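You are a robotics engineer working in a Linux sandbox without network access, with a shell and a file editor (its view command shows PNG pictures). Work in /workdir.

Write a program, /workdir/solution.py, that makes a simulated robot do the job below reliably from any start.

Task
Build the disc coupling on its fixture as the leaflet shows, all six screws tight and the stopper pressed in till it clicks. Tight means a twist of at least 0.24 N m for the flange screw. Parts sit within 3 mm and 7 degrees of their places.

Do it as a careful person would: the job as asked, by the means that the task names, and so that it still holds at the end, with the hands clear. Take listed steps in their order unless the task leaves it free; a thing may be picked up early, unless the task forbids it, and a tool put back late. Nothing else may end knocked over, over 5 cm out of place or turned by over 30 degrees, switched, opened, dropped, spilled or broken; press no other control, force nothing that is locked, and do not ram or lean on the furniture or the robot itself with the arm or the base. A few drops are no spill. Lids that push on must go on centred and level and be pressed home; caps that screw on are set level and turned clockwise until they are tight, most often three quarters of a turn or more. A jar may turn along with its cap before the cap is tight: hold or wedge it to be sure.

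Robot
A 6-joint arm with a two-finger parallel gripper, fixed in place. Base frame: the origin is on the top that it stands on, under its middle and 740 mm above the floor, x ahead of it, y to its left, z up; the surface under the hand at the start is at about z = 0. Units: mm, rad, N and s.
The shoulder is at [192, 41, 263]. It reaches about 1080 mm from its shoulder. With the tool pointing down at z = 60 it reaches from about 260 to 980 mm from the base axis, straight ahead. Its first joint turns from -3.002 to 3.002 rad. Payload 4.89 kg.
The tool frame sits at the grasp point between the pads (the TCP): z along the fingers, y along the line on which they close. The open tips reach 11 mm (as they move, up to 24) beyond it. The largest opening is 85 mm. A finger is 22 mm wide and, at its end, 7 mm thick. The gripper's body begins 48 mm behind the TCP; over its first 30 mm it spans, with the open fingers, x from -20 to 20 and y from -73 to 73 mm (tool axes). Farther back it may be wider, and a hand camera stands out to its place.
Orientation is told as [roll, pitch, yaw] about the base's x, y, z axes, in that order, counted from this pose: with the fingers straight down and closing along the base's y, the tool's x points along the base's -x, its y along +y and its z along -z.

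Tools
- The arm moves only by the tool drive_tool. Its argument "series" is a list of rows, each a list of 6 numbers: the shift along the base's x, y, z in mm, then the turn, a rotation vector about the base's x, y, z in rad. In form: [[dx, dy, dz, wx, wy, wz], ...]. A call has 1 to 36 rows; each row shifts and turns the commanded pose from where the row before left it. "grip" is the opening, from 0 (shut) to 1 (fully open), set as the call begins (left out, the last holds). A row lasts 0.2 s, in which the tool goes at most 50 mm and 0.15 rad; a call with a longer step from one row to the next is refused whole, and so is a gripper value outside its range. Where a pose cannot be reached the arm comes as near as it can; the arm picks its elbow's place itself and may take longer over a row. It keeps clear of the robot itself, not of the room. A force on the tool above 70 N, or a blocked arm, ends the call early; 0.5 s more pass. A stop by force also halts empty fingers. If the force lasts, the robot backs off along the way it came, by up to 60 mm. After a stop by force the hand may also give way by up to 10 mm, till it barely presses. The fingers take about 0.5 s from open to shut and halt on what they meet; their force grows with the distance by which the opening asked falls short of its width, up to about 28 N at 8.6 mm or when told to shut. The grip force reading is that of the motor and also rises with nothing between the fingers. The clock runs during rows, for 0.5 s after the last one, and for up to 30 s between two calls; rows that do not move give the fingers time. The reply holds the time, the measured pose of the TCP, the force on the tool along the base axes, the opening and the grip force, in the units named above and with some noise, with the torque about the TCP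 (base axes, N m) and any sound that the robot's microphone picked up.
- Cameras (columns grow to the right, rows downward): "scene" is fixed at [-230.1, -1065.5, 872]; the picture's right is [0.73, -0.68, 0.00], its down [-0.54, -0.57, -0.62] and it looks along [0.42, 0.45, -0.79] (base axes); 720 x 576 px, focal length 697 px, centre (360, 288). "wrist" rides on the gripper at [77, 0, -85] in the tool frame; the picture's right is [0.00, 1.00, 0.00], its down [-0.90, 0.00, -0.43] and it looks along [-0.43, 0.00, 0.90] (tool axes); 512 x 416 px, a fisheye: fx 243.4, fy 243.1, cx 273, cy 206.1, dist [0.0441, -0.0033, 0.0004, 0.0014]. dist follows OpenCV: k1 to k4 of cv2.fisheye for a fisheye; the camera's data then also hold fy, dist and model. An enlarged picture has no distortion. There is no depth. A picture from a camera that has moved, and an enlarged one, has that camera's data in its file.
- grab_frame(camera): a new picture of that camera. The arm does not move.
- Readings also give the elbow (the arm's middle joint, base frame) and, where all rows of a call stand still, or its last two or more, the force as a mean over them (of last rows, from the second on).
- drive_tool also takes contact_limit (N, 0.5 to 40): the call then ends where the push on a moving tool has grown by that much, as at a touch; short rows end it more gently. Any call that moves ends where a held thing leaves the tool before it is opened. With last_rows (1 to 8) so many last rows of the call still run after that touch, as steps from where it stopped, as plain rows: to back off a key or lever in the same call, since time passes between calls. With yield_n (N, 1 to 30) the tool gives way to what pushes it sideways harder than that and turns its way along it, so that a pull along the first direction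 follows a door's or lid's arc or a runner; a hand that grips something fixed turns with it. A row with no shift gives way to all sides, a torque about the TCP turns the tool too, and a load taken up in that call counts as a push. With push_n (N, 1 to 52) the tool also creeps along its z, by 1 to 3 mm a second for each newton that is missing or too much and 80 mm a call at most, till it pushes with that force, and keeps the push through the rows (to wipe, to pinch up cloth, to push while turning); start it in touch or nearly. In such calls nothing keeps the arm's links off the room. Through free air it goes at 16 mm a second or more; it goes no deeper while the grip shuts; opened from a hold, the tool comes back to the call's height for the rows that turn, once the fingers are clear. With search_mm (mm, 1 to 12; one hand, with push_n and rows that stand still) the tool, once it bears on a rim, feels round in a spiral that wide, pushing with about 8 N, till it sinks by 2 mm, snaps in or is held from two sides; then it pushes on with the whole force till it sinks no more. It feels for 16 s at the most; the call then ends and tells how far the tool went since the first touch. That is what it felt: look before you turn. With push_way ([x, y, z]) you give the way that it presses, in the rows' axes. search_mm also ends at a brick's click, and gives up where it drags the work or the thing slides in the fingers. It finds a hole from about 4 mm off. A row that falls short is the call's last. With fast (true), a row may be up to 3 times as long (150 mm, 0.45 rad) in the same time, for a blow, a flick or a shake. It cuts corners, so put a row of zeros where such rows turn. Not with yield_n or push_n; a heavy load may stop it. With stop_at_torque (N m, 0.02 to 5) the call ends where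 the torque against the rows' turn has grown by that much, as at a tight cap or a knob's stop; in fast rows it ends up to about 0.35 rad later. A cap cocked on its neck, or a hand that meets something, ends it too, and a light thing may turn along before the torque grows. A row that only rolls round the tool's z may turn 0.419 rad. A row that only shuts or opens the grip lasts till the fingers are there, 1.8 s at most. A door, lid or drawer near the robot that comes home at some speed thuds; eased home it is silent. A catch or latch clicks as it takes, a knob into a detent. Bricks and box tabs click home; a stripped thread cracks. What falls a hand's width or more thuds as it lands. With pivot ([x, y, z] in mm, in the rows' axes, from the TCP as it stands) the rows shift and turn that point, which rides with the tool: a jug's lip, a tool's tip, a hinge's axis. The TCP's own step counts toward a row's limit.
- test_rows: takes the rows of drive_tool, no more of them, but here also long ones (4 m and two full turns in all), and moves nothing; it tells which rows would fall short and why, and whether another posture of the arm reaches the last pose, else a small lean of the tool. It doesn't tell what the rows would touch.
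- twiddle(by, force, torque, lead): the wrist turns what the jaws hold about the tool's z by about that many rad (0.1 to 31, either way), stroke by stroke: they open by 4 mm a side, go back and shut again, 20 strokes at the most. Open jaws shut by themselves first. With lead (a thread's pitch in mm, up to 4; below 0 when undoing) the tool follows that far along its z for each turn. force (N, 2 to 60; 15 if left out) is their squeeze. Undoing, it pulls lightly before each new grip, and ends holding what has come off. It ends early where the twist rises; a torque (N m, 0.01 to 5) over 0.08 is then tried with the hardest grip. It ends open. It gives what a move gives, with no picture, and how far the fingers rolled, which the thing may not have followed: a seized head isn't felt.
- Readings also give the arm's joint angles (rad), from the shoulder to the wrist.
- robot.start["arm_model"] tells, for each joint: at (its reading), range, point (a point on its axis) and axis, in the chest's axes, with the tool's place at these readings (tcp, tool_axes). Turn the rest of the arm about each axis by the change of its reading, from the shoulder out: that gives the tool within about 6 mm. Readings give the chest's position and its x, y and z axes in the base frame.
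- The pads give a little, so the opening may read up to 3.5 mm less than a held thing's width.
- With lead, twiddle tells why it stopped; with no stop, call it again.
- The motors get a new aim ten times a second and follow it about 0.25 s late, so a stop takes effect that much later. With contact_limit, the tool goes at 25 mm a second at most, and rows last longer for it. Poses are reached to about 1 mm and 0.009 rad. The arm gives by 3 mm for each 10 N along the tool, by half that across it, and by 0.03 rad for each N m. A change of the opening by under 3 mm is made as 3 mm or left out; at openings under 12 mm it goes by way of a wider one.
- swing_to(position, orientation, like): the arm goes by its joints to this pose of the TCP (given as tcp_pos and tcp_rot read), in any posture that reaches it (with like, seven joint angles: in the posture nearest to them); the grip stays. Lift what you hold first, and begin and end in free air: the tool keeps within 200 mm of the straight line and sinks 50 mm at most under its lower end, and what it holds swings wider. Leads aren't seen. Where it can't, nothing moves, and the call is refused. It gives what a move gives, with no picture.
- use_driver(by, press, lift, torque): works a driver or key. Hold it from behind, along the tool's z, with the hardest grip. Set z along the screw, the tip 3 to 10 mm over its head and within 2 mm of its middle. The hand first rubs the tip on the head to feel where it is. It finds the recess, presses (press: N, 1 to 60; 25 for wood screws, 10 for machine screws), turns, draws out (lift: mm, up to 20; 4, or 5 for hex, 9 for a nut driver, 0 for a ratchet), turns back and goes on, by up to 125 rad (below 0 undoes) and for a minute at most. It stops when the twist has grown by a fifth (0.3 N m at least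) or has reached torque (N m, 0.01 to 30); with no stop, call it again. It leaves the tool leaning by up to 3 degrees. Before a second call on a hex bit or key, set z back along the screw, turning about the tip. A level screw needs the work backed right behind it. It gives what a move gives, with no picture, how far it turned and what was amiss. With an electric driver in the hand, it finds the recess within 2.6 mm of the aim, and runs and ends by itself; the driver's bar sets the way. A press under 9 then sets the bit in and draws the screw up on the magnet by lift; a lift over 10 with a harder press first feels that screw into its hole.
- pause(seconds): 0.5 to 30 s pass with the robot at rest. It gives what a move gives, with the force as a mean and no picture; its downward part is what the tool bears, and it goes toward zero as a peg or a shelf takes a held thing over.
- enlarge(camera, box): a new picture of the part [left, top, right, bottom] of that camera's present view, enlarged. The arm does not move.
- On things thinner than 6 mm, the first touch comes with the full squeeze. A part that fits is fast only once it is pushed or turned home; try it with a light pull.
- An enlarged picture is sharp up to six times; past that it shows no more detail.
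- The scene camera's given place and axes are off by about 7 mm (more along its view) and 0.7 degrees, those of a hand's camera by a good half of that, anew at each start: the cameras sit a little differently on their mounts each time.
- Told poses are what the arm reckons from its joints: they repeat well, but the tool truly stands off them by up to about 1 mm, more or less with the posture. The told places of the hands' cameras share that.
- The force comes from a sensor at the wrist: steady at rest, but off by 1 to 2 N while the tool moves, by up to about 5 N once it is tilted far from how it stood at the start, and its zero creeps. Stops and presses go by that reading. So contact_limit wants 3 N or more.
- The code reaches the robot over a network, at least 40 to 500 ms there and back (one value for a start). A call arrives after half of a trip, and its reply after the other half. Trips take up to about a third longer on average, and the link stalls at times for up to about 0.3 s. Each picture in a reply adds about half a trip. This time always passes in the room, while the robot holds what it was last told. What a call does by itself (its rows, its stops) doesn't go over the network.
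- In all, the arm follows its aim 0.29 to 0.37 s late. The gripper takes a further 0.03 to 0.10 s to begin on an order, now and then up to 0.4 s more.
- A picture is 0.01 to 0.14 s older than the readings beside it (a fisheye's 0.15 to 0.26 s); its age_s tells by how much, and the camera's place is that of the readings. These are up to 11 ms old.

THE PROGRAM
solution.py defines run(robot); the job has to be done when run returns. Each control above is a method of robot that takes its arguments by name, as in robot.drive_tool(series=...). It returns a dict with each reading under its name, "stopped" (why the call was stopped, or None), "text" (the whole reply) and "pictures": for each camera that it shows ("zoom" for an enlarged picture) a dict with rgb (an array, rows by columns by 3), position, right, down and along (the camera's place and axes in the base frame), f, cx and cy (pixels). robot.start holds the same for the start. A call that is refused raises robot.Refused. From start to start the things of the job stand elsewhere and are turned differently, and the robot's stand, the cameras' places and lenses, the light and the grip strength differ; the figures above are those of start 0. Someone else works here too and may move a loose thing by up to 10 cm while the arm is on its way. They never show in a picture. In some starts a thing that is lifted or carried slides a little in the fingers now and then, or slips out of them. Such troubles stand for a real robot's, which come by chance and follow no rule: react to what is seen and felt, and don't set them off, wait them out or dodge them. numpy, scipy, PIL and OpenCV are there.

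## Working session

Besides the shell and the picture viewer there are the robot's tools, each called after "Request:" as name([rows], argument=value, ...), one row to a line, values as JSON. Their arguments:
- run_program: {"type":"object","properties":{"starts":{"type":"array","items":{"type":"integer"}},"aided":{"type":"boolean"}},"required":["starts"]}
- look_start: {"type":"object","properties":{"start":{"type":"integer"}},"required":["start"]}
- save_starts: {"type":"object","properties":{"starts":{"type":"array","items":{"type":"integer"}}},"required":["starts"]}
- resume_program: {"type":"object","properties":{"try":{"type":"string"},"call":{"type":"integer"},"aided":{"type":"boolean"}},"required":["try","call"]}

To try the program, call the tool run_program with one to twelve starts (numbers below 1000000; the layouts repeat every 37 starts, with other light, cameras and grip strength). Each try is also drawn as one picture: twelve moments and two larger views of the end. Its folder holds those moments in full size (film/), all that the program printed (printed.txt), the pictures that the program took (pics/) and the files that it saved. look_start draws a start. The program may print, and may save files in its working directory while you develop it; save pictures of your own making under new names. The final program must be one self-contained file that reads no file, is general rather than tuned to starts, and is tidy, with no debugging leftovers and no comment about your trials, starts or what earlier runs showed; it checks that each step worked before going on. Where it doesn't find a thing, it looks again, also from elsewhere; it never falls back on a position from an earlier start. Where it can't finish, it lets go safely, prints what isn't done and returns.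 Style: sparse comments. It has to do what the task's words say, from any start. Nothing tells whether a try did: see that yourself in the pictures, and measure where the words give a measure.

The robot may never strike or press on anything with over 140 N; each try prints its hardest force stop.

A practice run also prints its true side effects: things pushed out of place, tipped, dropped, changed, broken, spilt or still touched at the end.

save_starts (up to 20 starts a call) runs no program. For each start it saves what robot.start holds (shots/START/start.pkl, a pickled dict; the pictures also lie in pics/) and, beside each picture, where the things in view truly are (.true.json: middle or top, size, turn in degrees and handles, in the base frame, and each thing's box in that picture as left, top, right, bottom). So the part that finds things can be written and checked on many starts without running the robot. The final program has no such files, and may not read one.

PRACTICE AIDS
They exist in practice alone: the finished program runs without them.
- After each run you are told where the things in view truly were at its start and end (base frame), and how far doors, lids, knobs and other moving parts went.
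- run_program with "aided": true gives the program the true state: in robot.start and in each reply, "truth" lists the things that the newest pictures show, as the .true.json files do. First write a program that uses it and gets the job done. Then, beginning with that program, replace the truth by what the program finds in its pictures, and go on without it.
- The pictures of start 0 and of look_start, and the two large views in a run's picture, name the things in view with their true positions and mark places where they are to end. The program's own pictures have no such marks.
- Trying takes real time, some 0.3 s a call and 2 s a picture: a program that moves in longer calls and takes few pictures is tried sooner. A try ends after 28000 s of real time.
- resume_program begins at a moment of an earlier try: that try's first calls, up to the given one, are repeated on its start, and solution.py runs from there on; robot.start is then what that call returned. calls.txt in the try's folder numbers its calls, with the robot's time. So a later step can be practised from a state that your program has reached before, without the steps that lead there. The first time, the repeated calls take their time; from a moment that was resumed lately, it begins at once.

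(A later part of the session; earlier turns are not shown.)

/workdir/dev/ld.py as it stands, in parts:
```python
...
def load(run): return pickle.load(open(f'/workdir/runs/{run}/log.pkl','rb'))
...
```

```bash
cd /workdir && ls runs/034_start274/film; python - <<'E'
import json,glob,os
import numpy as np
for f in sorted(glob.glob('runs/034_start274/pics/*.json')):
    n=int(os.path.basename(f)[:3])
    if 735<=n<=800:
        d=json.load(open(f))
        print(os.path.basename(f), np.round(d['position']), np.round(d['along'],2), round(d['f']))
E
sed -n 690,716p runs/034_start274/calls.txt; cat dev/build.sh
```

```text
00_0s.png
01_37s.png
02_101s.png
03_144s.png
04_234s.png
05_334s.png
06_520s.png
07_717s.png
08_884s.png
09_1035s.png
10_1316s.png
11_1470s.png
735_zoom.json [ 357. -463.  180.] [-0.2   0.11 -0.97] 1397
740_zoom.json [ 356. -464.  187.] [-0.2   0.12 -0.97] 1263
743_zoom.json [ 312. -454.  440.] [ 0.21 -0.38 -0.9 ] 265
744_zoom.json [ 312. -454.  440.] [ 0.21 -0.38 -0.9 ] 558
745_zoom.json [ 312. -454.  440.] [ 0.21 -0.38 -0.9 ] 265
746_zoom.json [ 312. -454.  440.] [ 0.21 -0.38 -0.9 ] 530
747_zoom.json [ 312. -454.  440.] [ 0.21 -0.38 -0.9 ] 730
748_zoom.json [ 312. -454.  440.] [ 0.21 -0.38 -0.9 ] 530
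750_zoom.json [ 245. -171.  252.] [ 0.15 -0.4  -0.9 ] 1334
752_zoom.json [ 219. -197.  252.] [ 0.39 -0.17 -0.9 ] 1334
754_zoom.json [ 263. -567.  440.] [ 0.14 -0.41 -0.9 ] 265
755_zoom.json [ 263. -567.  440.] [ 0.14 -0.41 -0.9 ] 558
756_zoom.json [ 263. -567.  440.] [ 0.14 -0.41 -0.9 ] 265
757_zoom.json [ 263. -567.  440.] [ 0.14 -0.41 -0.9 ] 530
758_zoom.json [ 263. -567.  440.] [ 0.14 -0.41 -0.9 ] 730
759_zoom.json [ 263. -567.  440.] [ 0.14 -0.41 -0.9 ] 530
762_zoom.json [ 230. -864.  151.] [ 0.33  0.28 -0.9 ] 1420
773_zoom.json [  46. -700.  176.] [-0.44  0.   -0.9 ] 1374
778_zoom.json [  46. -700.  184.] [-0.44  0.   -0.9 ] 1274
780_zoom.json [ 106. -651.  163.] [ 0.78  0.01 -0.62] 1274
781_zoom.json [ 106. -651.  163.] [ 0.78  0.01 -0.62] 630
785_zoom.json [ 106. -651.  139.] [ 0.78  0.01 -0.63] 1399
788_zoom.json [ 107. -651.  181.] [ 0.78  0.01 -0.63] 702
789_zoom.json [ 107. -651.  181.] [ 0.78  0.01 -0.63] 1397
791_zoom.json [ 266. -343.  440.] [ 0.23 -0.37 -0.9 ] 265
792_zoom.json [ 266. -343.  440.] [ 0.23 -0.37 -0.9 ] 558
793_zoom.json [ 266. -343.  440.] [ 0.23 -0.37 -0.9 ] 265
794_zoom.json [ 266. -343.  440.] [ 0.23 -0.37 -0.9 ] 530
795_zoom.json [ 266. -343.  440.] [ 0.23 -0.37 -0.9 ] 730
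796_zoom.json [ 266. -343.  440.] [ 0.23 -0.37 -0.9 ] 530
798_zoom.json [ 266. -343.  440.] [ 0.23 -0.37 -0.9 ] 265
799_zoom.json [ 266. -343.  440.] [ 0.23 -0.37 -0.9 ] 558
800_zoom.json [ 266. -343.  440.] [ 0.23 -0.37 -0.9 ] 265
690 1265.2 s enlarge
691 1273.2 s drive_tool
692 1273.4 s enlarge
693 1275.8 s drive_tool
694 1276.0 s enlarge
695 1280.5 s drive_tool
696 1280.6 s enlarge
697 1280.9 s enlarge
698 1281.2 s enlarge
699 1281.4 s enlarge
700 1281.7 s enlarge
701 1282.0 s enlarge
702 1316.0 s drive_tool
703 1316.2 s enlarge
704 1318.2 s drive_tool
705 1320.0 s drive_tool
706 1321.5 s drive_tool
707 1323.3 s drive_tool
708 1327.6 s drive_tool
709 1329.1 s drive_tool
710 1331.1 s drive_tool
711 1332.7 s drive_tool
712 1334.3 s drive_tool
713 1337.7 s drive_tool
714 1337.8 s enlarge
715 1339.7 s drive_tool
716 1341.7 s drive_tool
cd /workdir; cat src/*.py > solution.py; [ "$1" = final ] || cat dev/tap.py "$@" >> solution.py; python3 -m py_compile solution.py && wc -l solution.py
```

```bash
cd /workdir && P=runs/034_start274/pics; python dev/mont.py /tmp/m1.png 4 0.7 $P/743_zoom.png $P/744_zoom.png $P/750_zoom.png $P/752_zoom.png $P/780_zoom.png $P/781_zoom.png $P/785_zoom.png $P/789_zoom.png $P/791_zoom.png $P/792_zoom.png $P/793_zoom.png $P/795_zoom.png; cat dev/mont.py; cat dev/tap.py; cat dev/mock.py | head -80
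```

```text
import sys,cv2,numpy as np
def mont(files,cols,out,scale=1.0,label=True):
    ims=[cv2.imread(f) if isinstance(f,str) else f for f in files]
    h=max(i.shape[0] for i in ims);w=max(i.shape[1] for i in ims)
    rows=(len(ims)+cols-1)//cols
    M=np.zeros((rows*h,cols*w,3),np.uint8)
    for k,i in enumerate(ims):
        r,c=divmod(k,cols);M[r*h:r*h+i.shape[0],c*w:c*w+i.shape[1]]=i
        if label and isinstance(files[k],str): cv2.putText(M,files[k][-28:],(c*w+4,r*h+14),0,0.45,(0,255,255),1)
    if scale!=1: M=cv2.resize(M,None,fx=scale,fy=scale,interpolation=cv2.INTER_AREA if scale<1 else cv2.INTER_CUBIC)
    cv2.imwrite(out,M)
if __name__=='__main__':
    mont(sys.argv[4:],int(sys.argv[2]),sys.argv[1],float(sys.argv[3]))


# ================================================================ development logging
import pickle, time, sys, traceback
np.set_printoptions(precision=2, suppress=True, linewidth=200)
LOGF = open('log.txt', 'w'); REC = []; JOB = []; TAP = []
def L(*a): print(*a, file=LOGF, flush=True)
def pp(T): return '%s y%.1f z%s' % (np.round(T[:3, 3], 1), np.degrees(yaw_of(T)), np.round(T[:3, 2], 3).tolist())
def who(skip=2):
    f, names = sys._getframe(skip), []
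    while f is not None and f.f_code.co_name != 'build':
        n = f.f_code.co_name
        if n not in ('run', 'follow', 'persist', 'step', '<lambda>', '<listcomp>', 'wrapped', 'zoom', 'enlarge', 'call'): names.append(n)
        f = f.f_back
    return '>'.join(names[:4][::-1])
class Tap:
    def __init__(s, robot): s.r = robot; s.start = robot.start; s.Refused = robot.Refused; s.n = 0; s.truth = None; s.t = 0; s.cpu = time.process_time(); s.t0 = time.time()
    def __getattr__(s, name):
        def call(**k):
            cpu = time.process_time() - s.cpu; t = time.time(); s.n += 1
            try: r = getattr(s.r, name)(**k)
            except s.Refused as e:
                L('#%d REFUSED' % s.n, who(), name, k, e); s.n -= 1; raise
            s.cpu = time.process_time(); s.t = r.get('time', s.t)
            if r.get('truth') and r.get('pictures'): s.truth = r['truth']
            opts = ' '.join('%s=%s' % (a, len(v) if a == 'series' else '%.2f' % v if isinstance(v, float) else v) for a, v in k.items())
            if 'tcp_pos' in r:
                extra = [l for l in r['text'].split('\n') if not l.startswith(('time', 'tcp_', 'contact_force', 'torque', 'width', 'gripper_f', 'joint', 'elbow', 'chest', 'mean force'))]
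                L('#%d t%.0f %s [%s] %s j6 %.2f F%s T%s w%.1f g%.0f cpu%.1f dt%.1f %s' % (s.n, s.t, who(), opts, r['tcp_pos'], r['joint angles'][-1], r.get('mean force', r['contact_force']), r['torque'], r['width'], r['gripper_force'], cpu, time.time() - t, ' | '.join(extra)))
                REC.append(dict(what='move', n=s.n, args=k, reply={a: v for a, v in r.items() if a not in ('pictures', 'text', 'truth')}))
            else:
                L('#%d %s pic cpu%.1f' % (s.n, who(), cpu))
                REC.append(dict(what='pic', n=s.n, who=who(), width=JOB[0].arm.width if JOB else 85.1, mount=JOB[0].arm.mount if JOB else None, truth=r.get('truth')))
            return r
        return call
TRUE_NAMES = {'thick hub': 'thick lobed hub', 'thin hub': 'thin lobed hub', 'disc': 'flex disc', 'bush': 'spacer bush', 'screw': 'flange screw', 'stopper': 'bore stopper'}
def versus(thing):
    c = [t for t in TAP[0].truth or [] if t['name'] == TRUE_NAMES.get(thing.kind)]
    if not c: return ''
    t = min(c, key=lambda t: norm(thing.middle - t['centre']))
    return 'err%s tilt%s' % (np.round(thing.middle - t['centre'], 1), t['tilt'])
def kept(things): return [(t.kind, t.T.copy()) for t in things if t.kind in SHAPES]
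def state():
    j = JOB[0]
    return dict(things=kept(j.things), built=[j.things.index(t) for t in j.built if t in j.things], mount=j.arm.mount, held=j.things.index(j.held) if j.held in j.things else None,
                hold=j.hold, grip=j.grip and tuple(j.grip), aim=j.arm.aim, key_yaw=j.key_yaw, n=TAP[0].n)
def dump(): pickle.dump(REC, open('rec.pkl', 'wb'))
_refine, _fitted, _heights = refine, fitted, heights_seen
def refine(views, shapes, T, loose, blockers=(), *a, **k):
    r = _refine(views, shapes, T, loose, blockers, *a, **k); name = sys._getframe(1).f_code.co_name
    if name == 'held_part': name = 'check_hold'
    if name not in ('fitted', 'key_fit'):
        L('    refine(%s) %s score %.2f moved %s %s %s' % (name, shapes[0].kind, r[1], np.round(gap(T, r[0])[:3], 2), np.round(gap(T, r[0])[3:], 3).tolist(), versus(Thing(shapes[0].kind, r[0]))))
        REC.append(dict(what='fit', who=name, n=TAP[0].n, kind=shapes[0].kind, T0=T, T=r[0], score=r[1], others=kept(blockers), loose=loose))
    return r
def fitted(views, kind, poses, reach, others, loose, *a, **k):
    r = _fitted(views, kind, poses, reach, others, loose, *a, **k); name = sys._getframe(1).f_code.co_name
    if name in ('fit_part', 'take_stock') or TAP[0].n and name not in ('best_rest', 'find'):
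        T = poses[len(poses) // 2]
        L('    fitted(%s) %s score %.2f moved %s %s %s' % (name, kind, r[0], np.round(gap(T, r[1].T)[:3], 2), np.round(gap(T, r[1].T)[3:], 3).tolist(), versus(r[1])))
        REC.append(dict(what='fit', who=name, n=TAP[0].n, kind=kind, T0=T, T=r[1].T, score=r[0], others=kept(others), loose=loose))
    return r
_key_fit = key_fit
def key_fit(views, T, along, spread, others, *a):
    r = _key_fit(views, T, along, spread, others, *a); name = sys._getframe(1).f_code.co_name
    if name == 'held_key': name = 'check_hold'
    if name in ('fit_key', 'check_hold'):
        if name == 'fit_key': L('    key_fit %.2f %s' % (r[0], pp(r[1].T)))
        else: L('    key_fit %.2f' % r[0])
        REC.append(dict(what='fit', who=name, n=TAP[0].n, kind='key', T0=T, T=r[1].T, score=r[0], others=kept(others), loose=spread))
    return r
_find = find
def find(kind, *a, **k):
    r = _find(kind, *a, **k)
    for score, t in r: L('    found %s %.2f %s %s' % (kind, score, pp(t.T), versus(t)))
    return r
def heights_seen(*a):
    H = _heights(*a); REC.append(dict(what='heights', H=H.astype(np.int16))); return H
def describe(v):
    if isinstance(v, Thing): return '<%s %s>' % (v.kind, pp(v.T))
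    if isinstance(v, Grip): return '<grip lean%.0f w%.0f/%.0f c%.0f>' % (np.degrees(lean_of(v.tool)), v.width, v.opening, v.cost)
    if isinstance(v, np.ndarray): return pp(v) if v.shape == (4, 4) else str(v)
    if isinstance(v, (list, tuple)): return '[%d]' % len(v)
    return '%.2f' % v if isinstance(v, float) else '' if callable(v) else str(v)
def trace(name):
    f = getattr(Job, name)
    def wrapped(self, *a, **k):
        L('  > %s %s' % (name, ' '.join(describe(v) for v in a)))
        if name in ('persist', 'fetch', 'stroke', 'set_aside', 'look_about', 'move_key'): REC.append(dict(state(), what='state', who=name)); dump()
        try: r = f(self, *a, **k)
        except (Mishap, Trouble) as e:
            L('  < %s !! %s' % (name, e)); raise
        L('  < %s %s%s' % (name, describe(r), ' hold ' + pp(self.hold) if name in ('take', 'check_hold') else ''))
        return r
    setattr(Job, name, wrapped)
for _n in ('persist fetch take insert lower confirm set_down set_aside look_about check_hold stroke run_down wrench draw_key press move_key stow_key stands_upright drag').split():
    if hasattr(Job, _n): trace(_n)
_build = Job.build
def build(self):
    try: _build(self)
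    except Trouble: raise
    except Exception: L(traceback.format_exc()); print(traceback.format_exc()[-700:]); raise
Job.build = build
_init = Job.__init__
def _job_init(self, robot): _init(self, robot); JOB.append(self)
Job.__init__ = _job_init
_run = run
def run(robot):
    TAP.append(Tap(robot))
    try: _run(TAP[0])
    except Exception: L(traceback.format_exc()); print(traceback.format_exc()[-700:])
    finally:
        if JOB: REC.append(dict(state(), what='state', who='end'))
        dump(); print('calls %d, robot %.0f s, real %.0f s' % (TAP[0].n, TAP[0].t, time.time() - TAP[0].t0))
from st import *
import lib,traceback
class Mock:
    Refused=KeyError
    def __init__(s,st):
        s.start=st;s.T=tool(st);s.w=85.1;s.t=0;s.job=None;s.pend=0
    def reply(s,stopped=None):
        f=solve_arm(s.T);q=f[0] if f else np.zeros(6)
        return dict(tcp_pos=s.T[:3,3],tcp_rot=Rotation.from_matrix(s.T[:3,:3]@DOWN).as_euler('xyz'),width=s.w,contact_force=[0,0,0],torque=[0,0,0],text='heard: snap',stopped=stopped,**{'joint angles':list(q)})
    def drive_tool(s,series,grip=None,**k):
        for r in series:
            r=np.array(r);pure=norm(r[:3])==0 and abs(abs(unit(r[3:])@s.T[:3,2])-1)<1e-3
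            assert norm(r[:3])<=50 and norm(r[3:])<=(0.419 if pure else 0.15),r
            s.T=nudged(s.T,r)
            if not reachable(s.T): print('   UNREACH',pp(s.T),sys._getframe(2).f_code.co_name,sys._getframe(3).f_code.co_name)
        s.t+=0.2*len(series)+0.8
        if grip is not None: s.w=grip*85.1 if grip else s.pend
        return s.reply()
class MJ(Job):
    def survey(s):
        s.things+=s.given;s.built.append(s.things[0]);s.room=Room(Grid(s.things[0].T,5.),s.H,s.things);s.leave_start()
    def look(s,t): pass
    def look_about(s,p,views=()):
        for t in s.loose(*KIT):
            if norm(t.middle-p)<1:
                print('   ',t.kind,pp(inv(s.things[0].T)@t.T),'r',norm((t.middle-FIRST_AXIS)[:2]),'spots',len(s.room.free_spots(t,3)))
                for c,g in sorted([(s.room.grip_cost(t,g)[0],g) for g in grips(t,True) if why(s.room,g.tool,(),())!='reach'],key=lambda x:x[0])[:7]: print('     %.0f lean %.0f w%.0f'%(c,np.degrees(lean_of(g.tool)),g.width),why(s.room,g.tool,(g.width,g.opening),(t,)))
        raise Trouble('look_about')
    def refit(s,t,l,T=None): return (t.T if T is None else T),0.9
    def check_hold(s): return True
    def take(s,t,g):
        s.arm.robot.pend=g.width-.6;print('  take %s r%.0f tilt%.0f lean%.0f w%.0f c%.0f'%(t.kind,norm((t.middle-FIRST_AXIS)[:2]),np.degrees(tilt_of(t.T)),np.degrees(lean_of(g.tool)),g.width,s.room.grip_cost(t,g)[0]),end='');Job.take(s,t,g)
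    def let_go(s,*a):
        print(' -> z%.0f lean%.0f'%((s.arm.T@s.hold)[2,3],np.degrees(lean_of(s.arm.T))));Job.let_go(s,*a)
    def stroke(s,screw,base,seat):
        if not(s.fetch_key() and s.sight_screw(screw,base,seat)): return False
        screw.T[2,3]-=4.2;return True
    def drag(s,t):
        f=None if t.kind not in LYING or s.room.can_grip(t,s.loose('key',*ENTRY)*(s.moved.count(t)<2)) else s.room.dragging(t)
        if f:
            way=unit(f[1]);ax=unit(t.T[:3,2]*[1,1,0]);print('  DRAG',t.kind,pp(inv(s.things[0].T)@t.T),'along %.2f lean %.2f'%(way@ax,lean_of(f[0])));s.go(shifted(f[0],UP*36),0)
            if t.kind=='screw': p=carry(t.T,UP*-33);t.T=frame(p+ax*(way@ax)*18)@flat(0,0,0,np.cross(ax,way)[2]*12/34)@frame(-p)@t.T
            else: t.T=shifted(t.T,way*18)
        return f is not None
    def press(s,*a): s.arm.robot.pend=0;return Job.press(s,*a)
for a in sys.argv[1:]:
    st,seed=(list(map(int,a.split(':')))+[0])[:2];t0=time.time()
    kn,H=layout(st)
    R=Mock(pickle.load(open('/workdir/shots/%d/start.pkl'%st,'rb')));j=MJ(R);j.given=[Thing(*k) for k in kn];j.H=H
    if seed:
        rng=np.random.default_rng(seed);g=Grid(j.given[0].T,5.)
        for t in j.given: H[g.footprint(t,25)]=0
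        for t in j.given[4:]:
            if t.middle[2]>20 or 1.4<tilt_of(t.T): continue
            for _ in range(50):
                T=frame(t.middle+heading(rng.uniform(0,7))*rng.uniform(0,100))@flat(0,0,0,rng.uniform(0,7))@frame(-t.middle)@t.T;n=Thing(t.kind,T);P=carry(T,t.shape.edges[:,:3])
                if all(o.distance(P).min()>8 and o.distance(n.middle[None])[0]>5 and norm(o.middle-n.middle)>40 for o in j.given if o is not t) and carry(inv(j.given[0].T),P)[:,0].min()>-195 and carry(inv(j.given[0].T),P)[:,1].min()>-310 and norm((n.middle-FIRST_AXIS)[:2])<1060: t.T=T;break
    print('START',a)
    try: j.build();print('DONE',a,'robot %.0f s cpu %.0f'%(R.t,time.time()-t0))
    except Trouble as e: print('TROUBLE',a,e)
    except Exception: traceback.print_exc(file=sys.stdout)
```

View /tmp/m1.png

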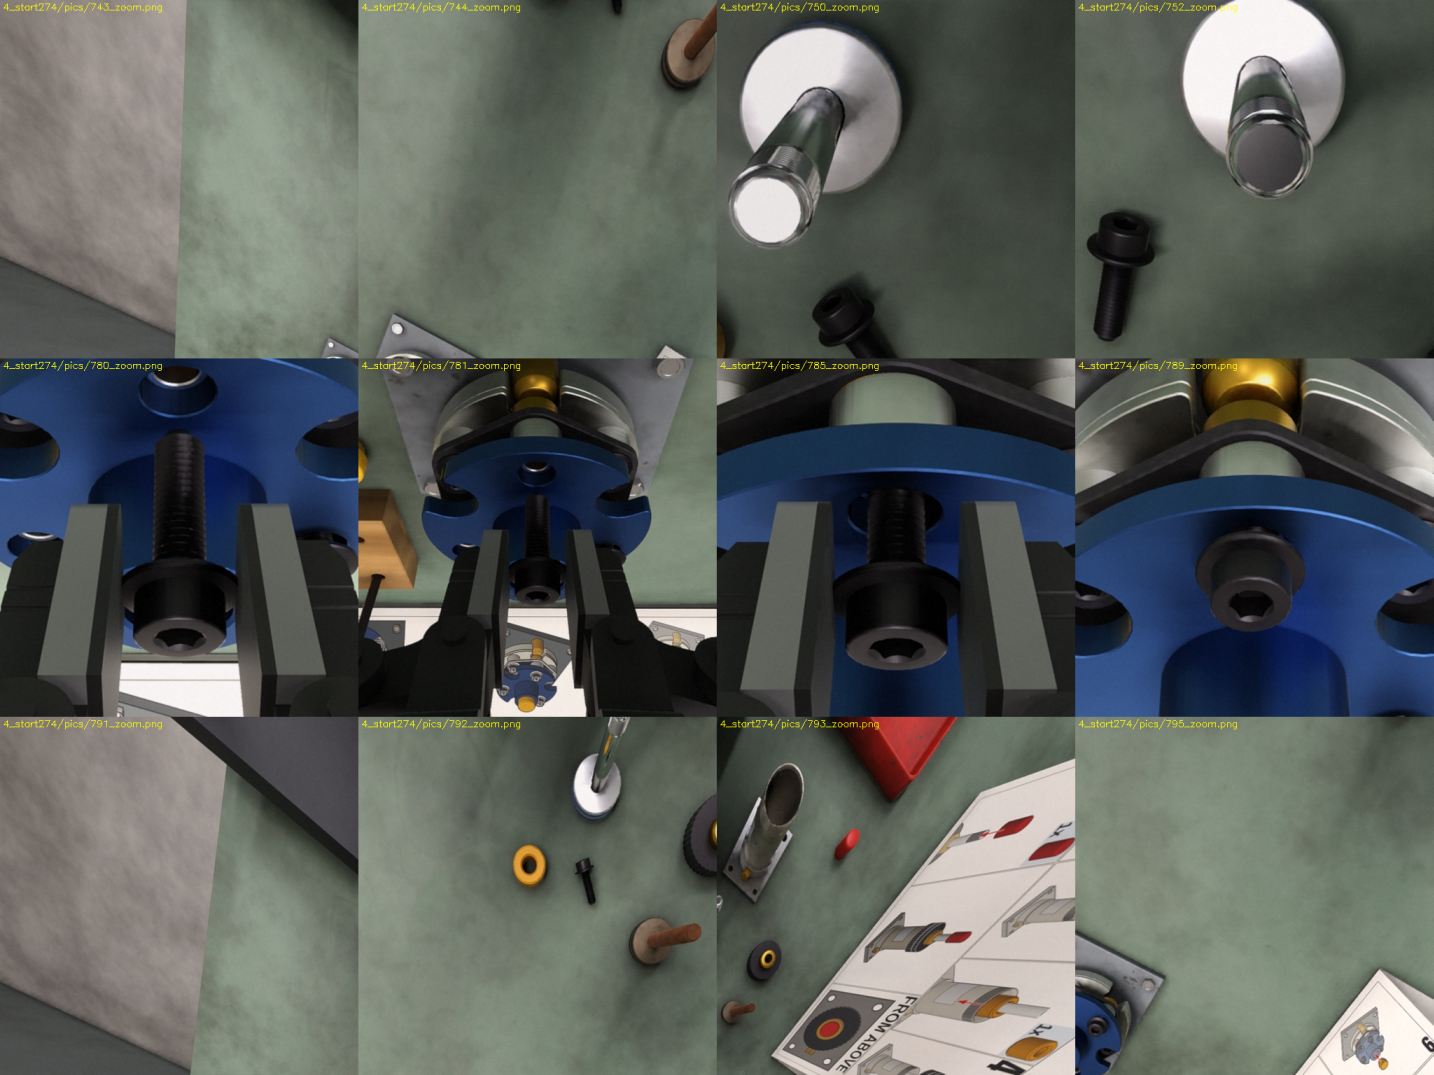

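View /workdir/runs/034_start274/film/11_1470s.png

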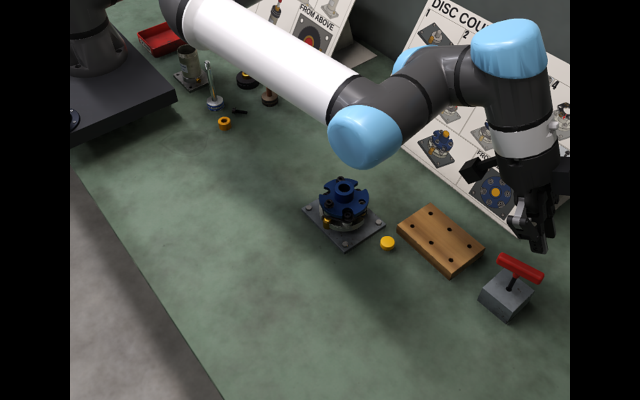

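```bash
cd /workdir && sed -n 895,1303p solution.py
```

```text
# ---------------------------------------------------------------- finding things

class Grid:
    """Square cells on the table, round the origin of frame T and along its axes."""

    def __init__(self, T, cell, half=750.0):
        self.cell, self.n = cell, int(2 * half / cell)
        self.T = T @ frame([-half, -half, -T[2, 3]])
        i, j = np.mgrid[:self.n, :self.n]
        self.points = carry(self.T, np.dstack([j, i, 0 * i]) * cell)

    def thrown(self, view, image, z):
        """The image as it lies on the level z."""
        lens = np.array([[view.f, 0, view.centre[0]], [0, view.f, view.centre[1]], [0, 0, 1]])
        plane = np.column_stack([self.T[:3, :2] * self.cell, self.T[:3, 3] + UP * z - view.eye])
        return cv2.warpPerspective(image, lens @ view.C[:3, :3].T @ plane, (self.n, self.n),
                                   flags=cv2.INTER_NEAREST | cv2.WARP_INVERSE_MAP)

    def mean(self, image, r0, r1):
        """The mean over a ring round each cell."""
        k = int(r1 / self.cell)
        r = np.hypot(*np.mgrid[-k:k + 1, -k:k + 1]) * self.cell
        kernel = ((r >= r0) & (r <= r1)).astype(np.float32)
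        return cv2.filter2D(image, -1, kernel / kernel.sum())

    def cell_of(self, P):
        return carry(inv(self.T), P)[:, :2] / self.cell

    def within(self, point, radius):
        return np.hypot(self.points[..., 0] - point[0], self.points[..., 1] - point[1]) < radius

    def footprint(self, thing, margin, levels=None):
        """The cells within margin of the thing at any of these levels."""
        near = self.within(thing.middle, thing.shape.radius + margin)
        levels = np.arange(0, thing.corners[:, 2].max() + 3, 6.0) if levels is None else np.array(levels)
        near[near] = (thing.distance(self.points[near] + levels[:, None, None] * UP) < margin).any(0)
        return near


# For each kind: colours, their level, a ring that shows them, a ring that does not, the turn that repeats it.
SIGNS = {'fixture': ((GREY, WARM), 9, (0, 50), (70, 95), TAU),
         'rack': ((WARM,), 23, (0, 68), (86, 100), TAU / 2),
         'holder': ((GREY, DARK, RED), 30, (0, 28), (45, 60), TAU / 4),
         'thick hub': ((GREY,), 14, (14, 44), (49, 58), TAU / 3),
         'thin hub': ((BLUE,), 8, (14, 44), (49, 58), TAU / 3),
         'disc': ((GREY, DARK, WARM), 12, (24, 40), (0, 16), TAU / 3),
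         'stopper': ((WARM,), 15, (0, 11), (16, 22), 0),
         'screw': ((DARK,), 8, (0, 7), (22, 30), TAU),
         'bush': ((GREY,), 11, (4, 9), (13, 18), 0)}
# How a small part lies on its side: the tilt of its axis, and a point on the axis with its height.
LYING = {'screw': (1.36, -3.0, 8.0), 'bush': (TAU / 4, 8.0, 9.5), 'stopper': (TAU / 4, 12.5, 13.0)}


def lying(kind, point, head, tilt=None, rise=0.0):
    usual, along, height = LYING[kind]
    T = flat(point[0], point[1], height + rise, head) @ frame([0, 0, 0], turn([0, tilt or usual, 0]))
    return T @ frame(-along * UP)


def is_near_big(point, others):
    return any(t.distance(point[None])[0] < 24 for t in others if t.shape.radius > 30)


def rest_poses(kind, point, others):
    """Groups of poses in which a thing of this kind may rest at the point."""
    heads = np.arange(0, TAU, 0.2)
    if kind == 'screw':
        rests = [(None, 0)] + [(1.83, 1.5), (1.0, 6.0), (None, 9.0)] * is_near_big(point + UP * 6, others)
        return [[lying(kind, point, head, *rest) for head in heads] for rest in rests] + \
            [[frame(point + UP * HEAD_TOP, DOWN)]]
    turns = np.arange(0, SIGNS[kind][4] or 0.01, 0.08)
    groups = [[flat(point[0], point[1], 0, a) for a in turns]]
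    if kind in LYING:
        groups.append([lying(kind, point, head) for head in heads])
    if kind == 'stopper':
        groups += [[frame(point + UP * 18, DOWN)], [lying(kind, point, head, 1.15, 0.7) for head in heads]]
    return groups


def is_propped(screw, others):
    """True if something bears a lying screw both near its head and along its shank, and nothing passes through it."""
    along, r = np.r_[7, 1, -3:-28:-3], np.r_[6.5, 9, [3.8] * 9]
    axis = carry(screw.T, along[:, None] * UP)
    under, inside = (np.min([P[:, 2], *(t.distance(P) for t in others)], axis=0)
                     for P in (axis - (r[:, None] + 1.2) * UP, axis))
    return (under[:3] < 1.5).any() and (under[3:] < 1.5).any() and (inside > 0.5 * r - 2).all()


def buried(thing, others):
    """The share of a small part that would lie inside the table or other things, but for the rack's holes."""
    P = carry(thing.T, thing.shape.edges[:, :3])
    shares = [np.mean(P[:, 2] < -3)]
    for other in others:
        inside = other.distance(P) < -2
        if other.kind == 'rack':
            inside &= np.linalg.norm((P[:, None] - carry(other.T, RACK_HOLES))[..., :2], axis=2).min(1) > 7
        shares.append(inside.mean() * (other.kind != 'key'))
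    return max(shares)


def likeness(views, thing, others):
    """1 where the thing's marks have its colour and, for a small one, the mat shows round it; else less."""
    def share(P, colours):
        seen = np.concatenate([view.labels_at(P, [thing] * (thing.kind != 'key') + others) for view in views])
        return (np.isin(seen, colours).sum() + 0.5) / ((seen > 0).sum() + 1)
    marks = carry(thing.T, thing.shape.marks)
    if thing.kind == 'bush' and abs(thing.T[2, 2]) < 0.5:
        # Its flanks mirror the mat, all but the side that faces the camera.
        marks = thing.middle + 10.5 * unit(views[0].eye - thing.middle) + ring(2.5, 0)
    like = min(1.0, 0.1 + 1.6 * share(marks, [thing.shape.colour]))
    if thing.shape.radius < 30 and thing.middle[2] < 20:
        r = thing.shape.radius + 8
        P = thing.middle + np.stack(np.meshgrid(*[np.linspace(-r, r, 17)] * 2, [0]), -1).reshape(-1, 3)
        like *= min(1.0, 0.3 + share(P[np.abs(thing.distance(P) - 7) < 3.5] * [1, 1, 0], [MAT]))
    if thing.kind == 'screw' and abs(thing.T[2, 2]) < 0.8 and not is_propped(thing, others):
        like *= 0.75
    if thing.kind == 'screw' and thing.T[2, 2] < -0.8 and thing.T[2, 3] > HEAD_TOP + 4:
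        like *= 0.8
    if thing.kind in LYING:
        like *= max(1 - 2.5 * buried(thing, others), 0.3)
    if thing.kind == 'stopper':
        # It is evenly bright, where a sleeve of the same colour has a dark bore.
        face = ~views[0].hidden(marks, [thing])
        red = sample(views[0].tone, views[0].project(marks[face] if face.sum() > 30 else marks))[:, 0]
        like *= min(1.0, np.mean(red > 0.66 * np.percentile(red, 90)) + 0.1) ** 2
    return like


def best_views(views, point, radius, count):
    """The views that show a place best, each from another spot."""
    rated, chosen = [], []
    for view in views:
        P = point + ring(radius, 0, 8)
        share = view.inside(view.project(P), 3)
        share = (share & ~view.hidden(P, ())).mean() if share.any() else 0
        if share > 0.45:
            rated.append((share ** 3 * min(view.scale(point), 2.0) * unit(view.eye - point)[2] ** 3, view))
    for _, view in sorted(rated, key=lambda r: -r[0]):
        if all(norm(view.eye - other.eye) > 20 for other in chosen):
            chosen.append(view)
    return chosen[:count]


def fitted(views, kind, poses, reach, others, loose, keep=3):
    """The best fit of edges and colours that starts from these poses, as (score, thing)."""
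    fits, near = [], views[0].scale(poses[0][:3, 3]) > 3.5
    for _, T in search(views[0], model(kind), poses, reach, others, 5 if near else 2 + (reach > 15), keep):
        T, score = refine(views, model(kind), T, np.array(loose), others, sigmas=CLOSE if near else FAR)
        fits.append((score * likeness(views, Thing(kind, T), others), Thing(kind, T)))
    return max(fits, key=lambda fit: fit[0])


def hunted(views, thing, spread, reach, others, axes=np.eye(3), count=400):
    """The best fit within a spread of shifts and turns, each round drawing new poses nearer to the best ones."""
    chance, view, centred = np.random.default_rng(0), views[0], frame(-thing.shape.middle)
    shapes, poses, near = [Thing(thing.kind, centred)], [thing.T @ inv(centred)], view.scale(thing.middle)
    for share in (1, 0.45, 0.2):
        jolts = (chance.normal(size=(int(count * share ** 0.7), 2, 3)) * np.reshape(spread, (2, 3)) * share) @ axes.T
        poses += [nudged(poses[k % len(poses)], d.ravel()) for k, d in enumerate(jolts)]
        blur = int(np.clip(near * (0.8 + share), 2, 8))
        poses = [T for _, T in search(view, shapes, poses, reach if share == 1 else min(reach, 6), others, blur, 10)]
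    fits = []
    for T in poses[:5]:
        T, score = refine(views, shapes, T, np.maximum(spread, [min(reach, 3)] * 2 + [0] * 4), others, axes)
        fit = Thing(thing.kind, T @ centred)
        fits.append((score * likeness(views, fit, others), fit))
    return max(fits, key=lambda fit: fit[0])


def best_rest(views, kind, point, others):
    """The likeliest way in which a thing of this kind rests near the point, the usual way tried first."""
    best, doubt = (-1.0, None), 0.12 if kind == 'bush' and views[0].scale(point) < 3.5 else 0.04
    for k, poses in enumerate(rest_poses(kind, point, others)):
        give = 0.12 if kind == 'screw' and k else 0.003
        loose = [9, 9, 0.3 + 15 * give, give, give, 0.3]
        score, thing = fitted(views, kind, poses, 6 + 0.35 * SIGNS[kind][2][1], others, loose)
        best = max(best, (score - doubt * (k > 0), thing), key=lambda fit: fit[0])
        if best[0] > {'screw': 0.85, 'stopper': 1.0}.get(kind, 0.68):
            break
    return best


def beside(point, things, reach=110):
    return [t for t in things if t.distance(point[None])[0] < reach]


def clash(a, b):
    if a.kind == b.kind:
        return norm(a.middle - b.middle) < 14 or a.kind == 'screw' and norm((a.T - b.T)[:3, 3]) < 11
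    kinds = {a.kind, b.kind}
    return 'key' not in kinds and kinds != {'screw', 'rack'} and b.distance(a.middle[None])[0] < 1


def find(kind, views, grid, known, count, odds):
    """Things of a kind beside those that are known, the best first; odds weighs each cell of the grid."""
    if kind == 'key':
        return find_key(views, grid, known, odds)
    colours, level, inner, outer, _ = SIGNS[kind]
    hits, seen = np.zeros((2, grid.n, grid.n), np.float32)
    for labels in (grid.thrown(view, view.open_labels, level) for view in views):
        hits += np.isin(labels, colours)
        seen += labels > 0
    share = hits / np.maximum(seen, 1)
    for thing in known:
        if kind != 'screw' or thing.kind != 'fixture':
            share[grid.footprint(thing, 1.5, [min(level, thing.corners[:, 2].max() - 1)])] = 0
    response = (grid.mean(share, *inner) - grid.mean(share, *outer)) * odds
    found = []

    def keep(score, thing):
        score *= sample(odds, grid.cell_of(thing.middle[None]))[0]
        if score > 0.36 and not any(clash(thing, other) for other in known):
            rivals = [fit for fit in found if clash(thing, fit[1])]
            if all(score > fit[0] for fit in rivals):
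                found[:] = [fit for fit in found if fit not in rivals] + [(score, thing)]
    for rack in [t for t in known if t.kind == 'rack' and kind == 'screw']:
        for hole in carry(rack.T, RACK_HOLES):
            chosen = best_views(views, hole, 20, 3)
            if chosen:
                keep(*fitted(chosen, kind, [frame(hole + UP * 10)], 3, beside(hole, known), [2, 2, 2, .05, .05, 1e-3]))
    for _ in range(2 * count + (6 if inner[1] < 20 else 2)):
        at = np.unravel_index(response.argmax(), response.shape)
        if response[at] < 0.15 or sum(score > 0.75 for score, _ in found) >= count:
            break
        point = grid.points[at]
        response[grid.within(point, max(inner[1] + 4, 18))] = 0
        chosen = best_views(views, point + UP * level, inner[1] + 14, 3)
        if chosen:
            keep(*best_rest(chosen, kind, point, beside(point, known)))
    found.sort(key=lambda fit: -fit[0])
    if kind in WIDE and not (found and found[0][0] > 0.75):
        places = [t.middle for _, t in found[:1]] + [t.middle for t in known if t.kind in ('fixture', 'rack')]
        return find_leaning(kind, views, known, places) or found[:1]
    return found[:count]


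def top_of(things, P):
    """The height of the highest of these things over each point."""
    top = 0 * P[..., 0]
    for thing in things:
        for z in np.arange(0.5, min(thing.corners[:, 2].max(), 100)):
            top[(thing.distance(P * [1, 1, 0] + UP * z) < 0) & (top < z)] = z + 0.5
    return top


def find_leaning(kind, views, known, places):
    """A wide part that rests on other things near one of the places, in a list that may be empty."""
    for place in places:
        others, chosen = beside(place, known), best_views(views, place, 80, 3)
        if chosen:
            z = 8 + 0.6 * top_of(others, place + ring(30, 0)).mean()
            score, thing = hunted(chosen, Thing(kind, flat(*place[:2], z)), [0, 0, 12, 0.14, 0.14, 0.7], 75, others)
            if score > 0.7:
                return [(score, thing)]
    return []


def find_perched(kind, views, base, known, slots):
    """Fits (score, thing) of a small part that lies on the base, on what is built there or in one of the slots."""
    chance, view, others = np.random.default_rng(0), views[0], beside(base.middle, known)
    view.pass_over(others)
    rests = [T for group in rest_poses(kind, np.zeros(3), []) for T in group * (16 // len(group) or 1)]
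    rests += [frame(UP * 4)] * 8 * (kind == 'screw')
    P = carry(base.T, chance.uniform(base.shape.lo, base.shape.hi, (1500, 3))) * [1, 1, 0]
    P[:, 2] = np.sort(top_of(others, P[:, None] + ring(5, 0, 5)))[:, 3]
    poses = [nudged(rests[k % len(rests)], np.r_[p, chance.normal(size=3) * 0.15]) for k, p in enumerate(P)]
    fits = [fitted(views, kind, [T], 2, others, [1, 1, 2, 0.05, 0.05, 1e-3]) for T in slots]
    tried, alike = [], [t for t in others if t.kind == kind]
    for _, T in search(view, model(kind), poses, 10, others, 3, 300):
        thing = Thing(kind, T)
        if len(tried) < 8 and likeness(views, thing, others) > 0.5 and not any(clash(thing, t) for t in tried + alike):
            tried.append(thing)
            fits.append(hunted(views, thing, [0, 0, 4, 0.2, 0.2, 0.2], 4, others, count=120))
    return [fit for fit in fits if not any(clash(fit[1], t) for t in alike)]


def red_patch(view, point):
    """The pixels of the large red patches near a point."""
    red = cv2.morphologyEx((view.labels == RED).astype(np.uint8), cv2.MORPH_OPEN, np.ones((3, 3), np.uint8))
    uv = np.argwhere(red)[:, ::-1]
    uv = uv[np.linalg.norm(uv - view.project(point), axis=1) < 85 * view.scale(point)]
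    patch = ndimage.label(red)[0][uv[:, 1], uv[:, 0]]
    sizes = np.bincount(patch, minlength=1)
    return uv[sizes[patch] > 0.1 * sizes.max()]


def key_misfit(view, patch, R, tips):
    """For many poses of the key: how ill the handle fills the red patch, and the shaft the dark streak."""
    (balls, r), ways = SHAPES['key'].cushions[0], ring(1, 0, 16)[:, :2].T
    P = np.vstack([balls, UP * 81]) @ R.transpose(0, 2, 1) + tips[:, None]
    scale = view.scale(P)[..., None]
    off = ((view.project(P) @ ways + r * scale).max(1) - (patch @ ways).max(0)) / scale.mean(1)
    shaft = np.array([-16, -11, -7, 0, 3, 7, 12, 20, 30, 40, 50, 60, 70])
    uv = view.project(tips[:, None] + R[:, None, :, 2] * shaft[:, None])
    u, v = np.clip(uv.round().astype(int), 0, view.size - 1).T
    wrong = (np.isin(view.labels[v, u].T, (DARK, RED)) != (shaft >= 0)) & view.inside(uv)
    return np.log1p(np.abs(off)).mean(1) + wrong.mean(1)


def key_fit(views, T, along, spread, others, axes=np.eye(3)):
    """The key's pose as (score, thing), sought within a spread of shifts and turns about a place on its axis."""
    patches = [(view, red_patch(view, carry(T, UP * KEY_GRIP))) for view in views]
    patches = [(view, patch) for view, patch in patches if len(patch) > 150]
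    chance, spread, d = np.random.default_rng(0), np.array(spread), np.zeros((1, 6))
    pivot = T @ frame(UP * along)
    for share in (1, 1, 0.5, 0.25, 0.12, 0.06, 0.03):
        d = np.vstack([d, chance.choice(d, 3000) * (share < 1) + chance.normal(size=(3000, 6)) * spread * share])
        R = Rotation.from_rotvec(d[:, 3:] @ axes.T).as_matrix() @ T[:3, :3]
        tips = pivot[:3, 3] + d[:, :3] @ axes.T - R[:, :, 2] * along
        cost = sum(key_misfit(*seen, R, tips) for seen in patches) + 0.1 * np.maximum(-tips[:, 2], 0)
        d = d[np.argsort(cost + 0.004 * ((d / spread) ** 2).sum(1))[:30]]
    shapes, fits = [Thing('key', frame(-UP * along))], []
    for start, give in ((pivot, 0.007), (nudged(pivot, (d[0].reshape(2, 3) @ axes.T).ravel()), 0.1)):
        T, score = refine(views, shapes, start, np.minimum(spread, [3, 3, 3, give, give, 0.1]), others, axes, FAR)
        key = Thing('key', T @ shapes[0].T)
        fits.append((score * likeness(views, key, others), key))
    return fits[1] if fits[1][0] > fits[0][0] + 0.03 else fits[0]


def key_rest(views, point, others):
    """The best of all poses of the key that have its handle near the point."""
    view = views[0]
    ray = view.C[:3, :3] @ np.r_[red_patch(view, point).mean(0) - view.centre, view.f]
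    point = view.eye + ray * (point - view.eye)[2] / ray[2]
    fits = [key_fit(views, frame(point - UP * KEY_GRIP), KEY_GRIP, [3, 3, 30, 1, 1, 1], others, swing(UP, -ray))]
    for a in np.arange(4) * TAU / 4:
        T = fits[0][1].T @ frame(UP * KEY_GRIP, turn([a, 0, 0])) @ frame(-UP * KEY_GRIP)
        fits.append(key_fit(views, T, KEY_GRIP, [2, 2, 6, 0.15, 0.15, 0.15], others))
    return max(fits, key=lambda fit: fit[0])


def find_key(views, grid, known, odds):
    """The key, where pictures from two spots or more agree on something red."""
    levels, found, votes = np.arange(12, 110, 15.0), [], 0
    for view in views:
        signs = np.select([view.open_labels == RED, view.open_labels > 0], [1, -1]).astype(np.float32)
        votes += np.array([grid.thrown(view, signs, z) for z in levels])
    votes = np.array([grid.mean(layer, 0, 6) * odds for layer in votes])
    for _ in range(3):
        k, *at = np.unravel_index(votes.argmax(), votes.shape)
        point = grid.points[tuple(at)] + UP * levels[k]
        chosen = [view for view in best_views(views, point, 60, 3) if len(red_patch(view, point)) > 150]
        if votes.max() > 0.6 and len(chosen) > 1:
            score, key = key_rest(chosen, point, beside(point, known))
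            if score > 0.6 and sample(odds, grid.cell_of(carry(key.T, UP[None] * KEY_GRIP)))[0] > 0:
                found.append((score, key))
        votes[:, grid.within(point, 90)] = 0
    return sorted(found, key=lambda fit: -fit[0])[:1]


def held_key(view, key, others):
    """The key's (score, pose) in the hand; the pads keep its handle, or else its shaft, flat between them."""
    by_shaft = view.width < 10
    along = carry(inv(key.T) @ view.tool, UP * tip_reach(view.width))[2] if by_shaft else KEY_GRIP
    hold = inv(view.tool) @ key.T @ frame(UP * along)
    axis = hold[:3, 2 if by_shaft else np.abs(hold[1, :3]).argmax()]
    hold = frame(hold[:3, 3] * [1, 0, 1], swing(axis, axis * ([1, 0, 1] if by_shaft else [0, 1, 0])) @ hold[:3, :3])
    T, spread, axes = view.tool @ hold @ frame(-UP * along), [6, 0.3, 6, 0.003, 0.2, 0.003], view.tool[:3, :3]
    if by_shaft:
        spread = [1.5, 0.3, 6, 0.003, 0.05, 0.25]
        axes = np.column_stack([np.cross(axes[:, 1], T[:3, 2]), axes[:, 1], T[:3, 2]])
    score, key = key_fit([view], T, along, spread, others, axes)
    return score, key.T


def held_part(view, thing, others):
    """A part's (score, pose) in the hand. A picture hardly tells its distance, so a slide is sought along the pads."""
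    shapes, (_, closing, along) = model(thing.kind), view.tool[:3, :3].T
    across = unit(np.cross(closing, thing.middle - view.eye))
    axes, loose = np.column_stack([across, closing, np.cross(across, closing)]), np.array([1, .3, .2, .01, .02, .01])
    best, score = refine([view], shapes, thing.T, loose, others, axes)
    if score < 0.72 and thing.kind in WIDE:
        axes = np.column_stack([np.cross(closing, thing.T[:3, 2]), closing, thing.T[:3, 2]])
        rival, fit = hunted([view], thing, [2, 0.5, 3, 0.03, 0.12, 0.15], 5, others, axes)
        return (rival, fit.T) if rival > score + 0.05 else (score, best)
    if score < 0.65:
        pivot = carry(thing.T, UP * GRASPS[thing.kind][2])
        poses = [frame(pivot, turn(closing * a)) @ frame(-pivot) @ thing.T for a in np.arange(-8, 9) * 0.05]
        for _, T in search(view, shapes, poses, 8, others, 5, 3, np.array([along, 0.1 * closing])):
            T, rival = refine([view], shapes, T, loose, others, axes)
            if rival > score + 0.15:
                best, score = T, rival
    return score, best


LEVELS = np.array([10.0, 20.0, 35.0, 60.0, 100.0, 140.0, 200.0, 280.0])


def heights_seen(views, grid):
    """For each cell, the lowest level at which some picture looks through it onto the mat."""
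    mats = [cv2.erode((view.labels == MAT).astype(np.uint8), np.ones((7, 7), np.uint8)) for view in views]
    height = np.full((grid.n, grid.n), LEVELS[-1])
    for z in np.r_[LEVELS[-2::-1], 0]:
        height[sum(grid.thrown(view, mat, z) for view, mat in zip(views, mats)) > 0] = z
    return height


def find_leaflet(height, grid):
    """The board that leans back behind the fixture; the grid's x points to the front."""
    mid = grid.n // 2
    edge = mid - int(np.median((height[mid - 15:mid + 15, mid::-1] == LEVELS[-1]).argmax(1)))
    runs = ndimage.label(height[:, edge - 2] > 0)[0]
    rows = np.flatnonzero(runs == np.median(runs[mid - 15:mid + 15]))
    shape, half = Shape(), (np.ptp(rows) + 1) * grid.cell / 2
    shape.prism(rectangle(half, 150, (0, 150)), -70, 0, (half, 150), (0, 150))
    foot = np.array([edge + 0.5, rows.mean(), 0]) * grid.cell
    return Thing('leaflet', grid.T @ frame(foot, turn([0, -0.49, 0]) @ np.eye(3)[[2, 0, 1]]), shape.close())
```

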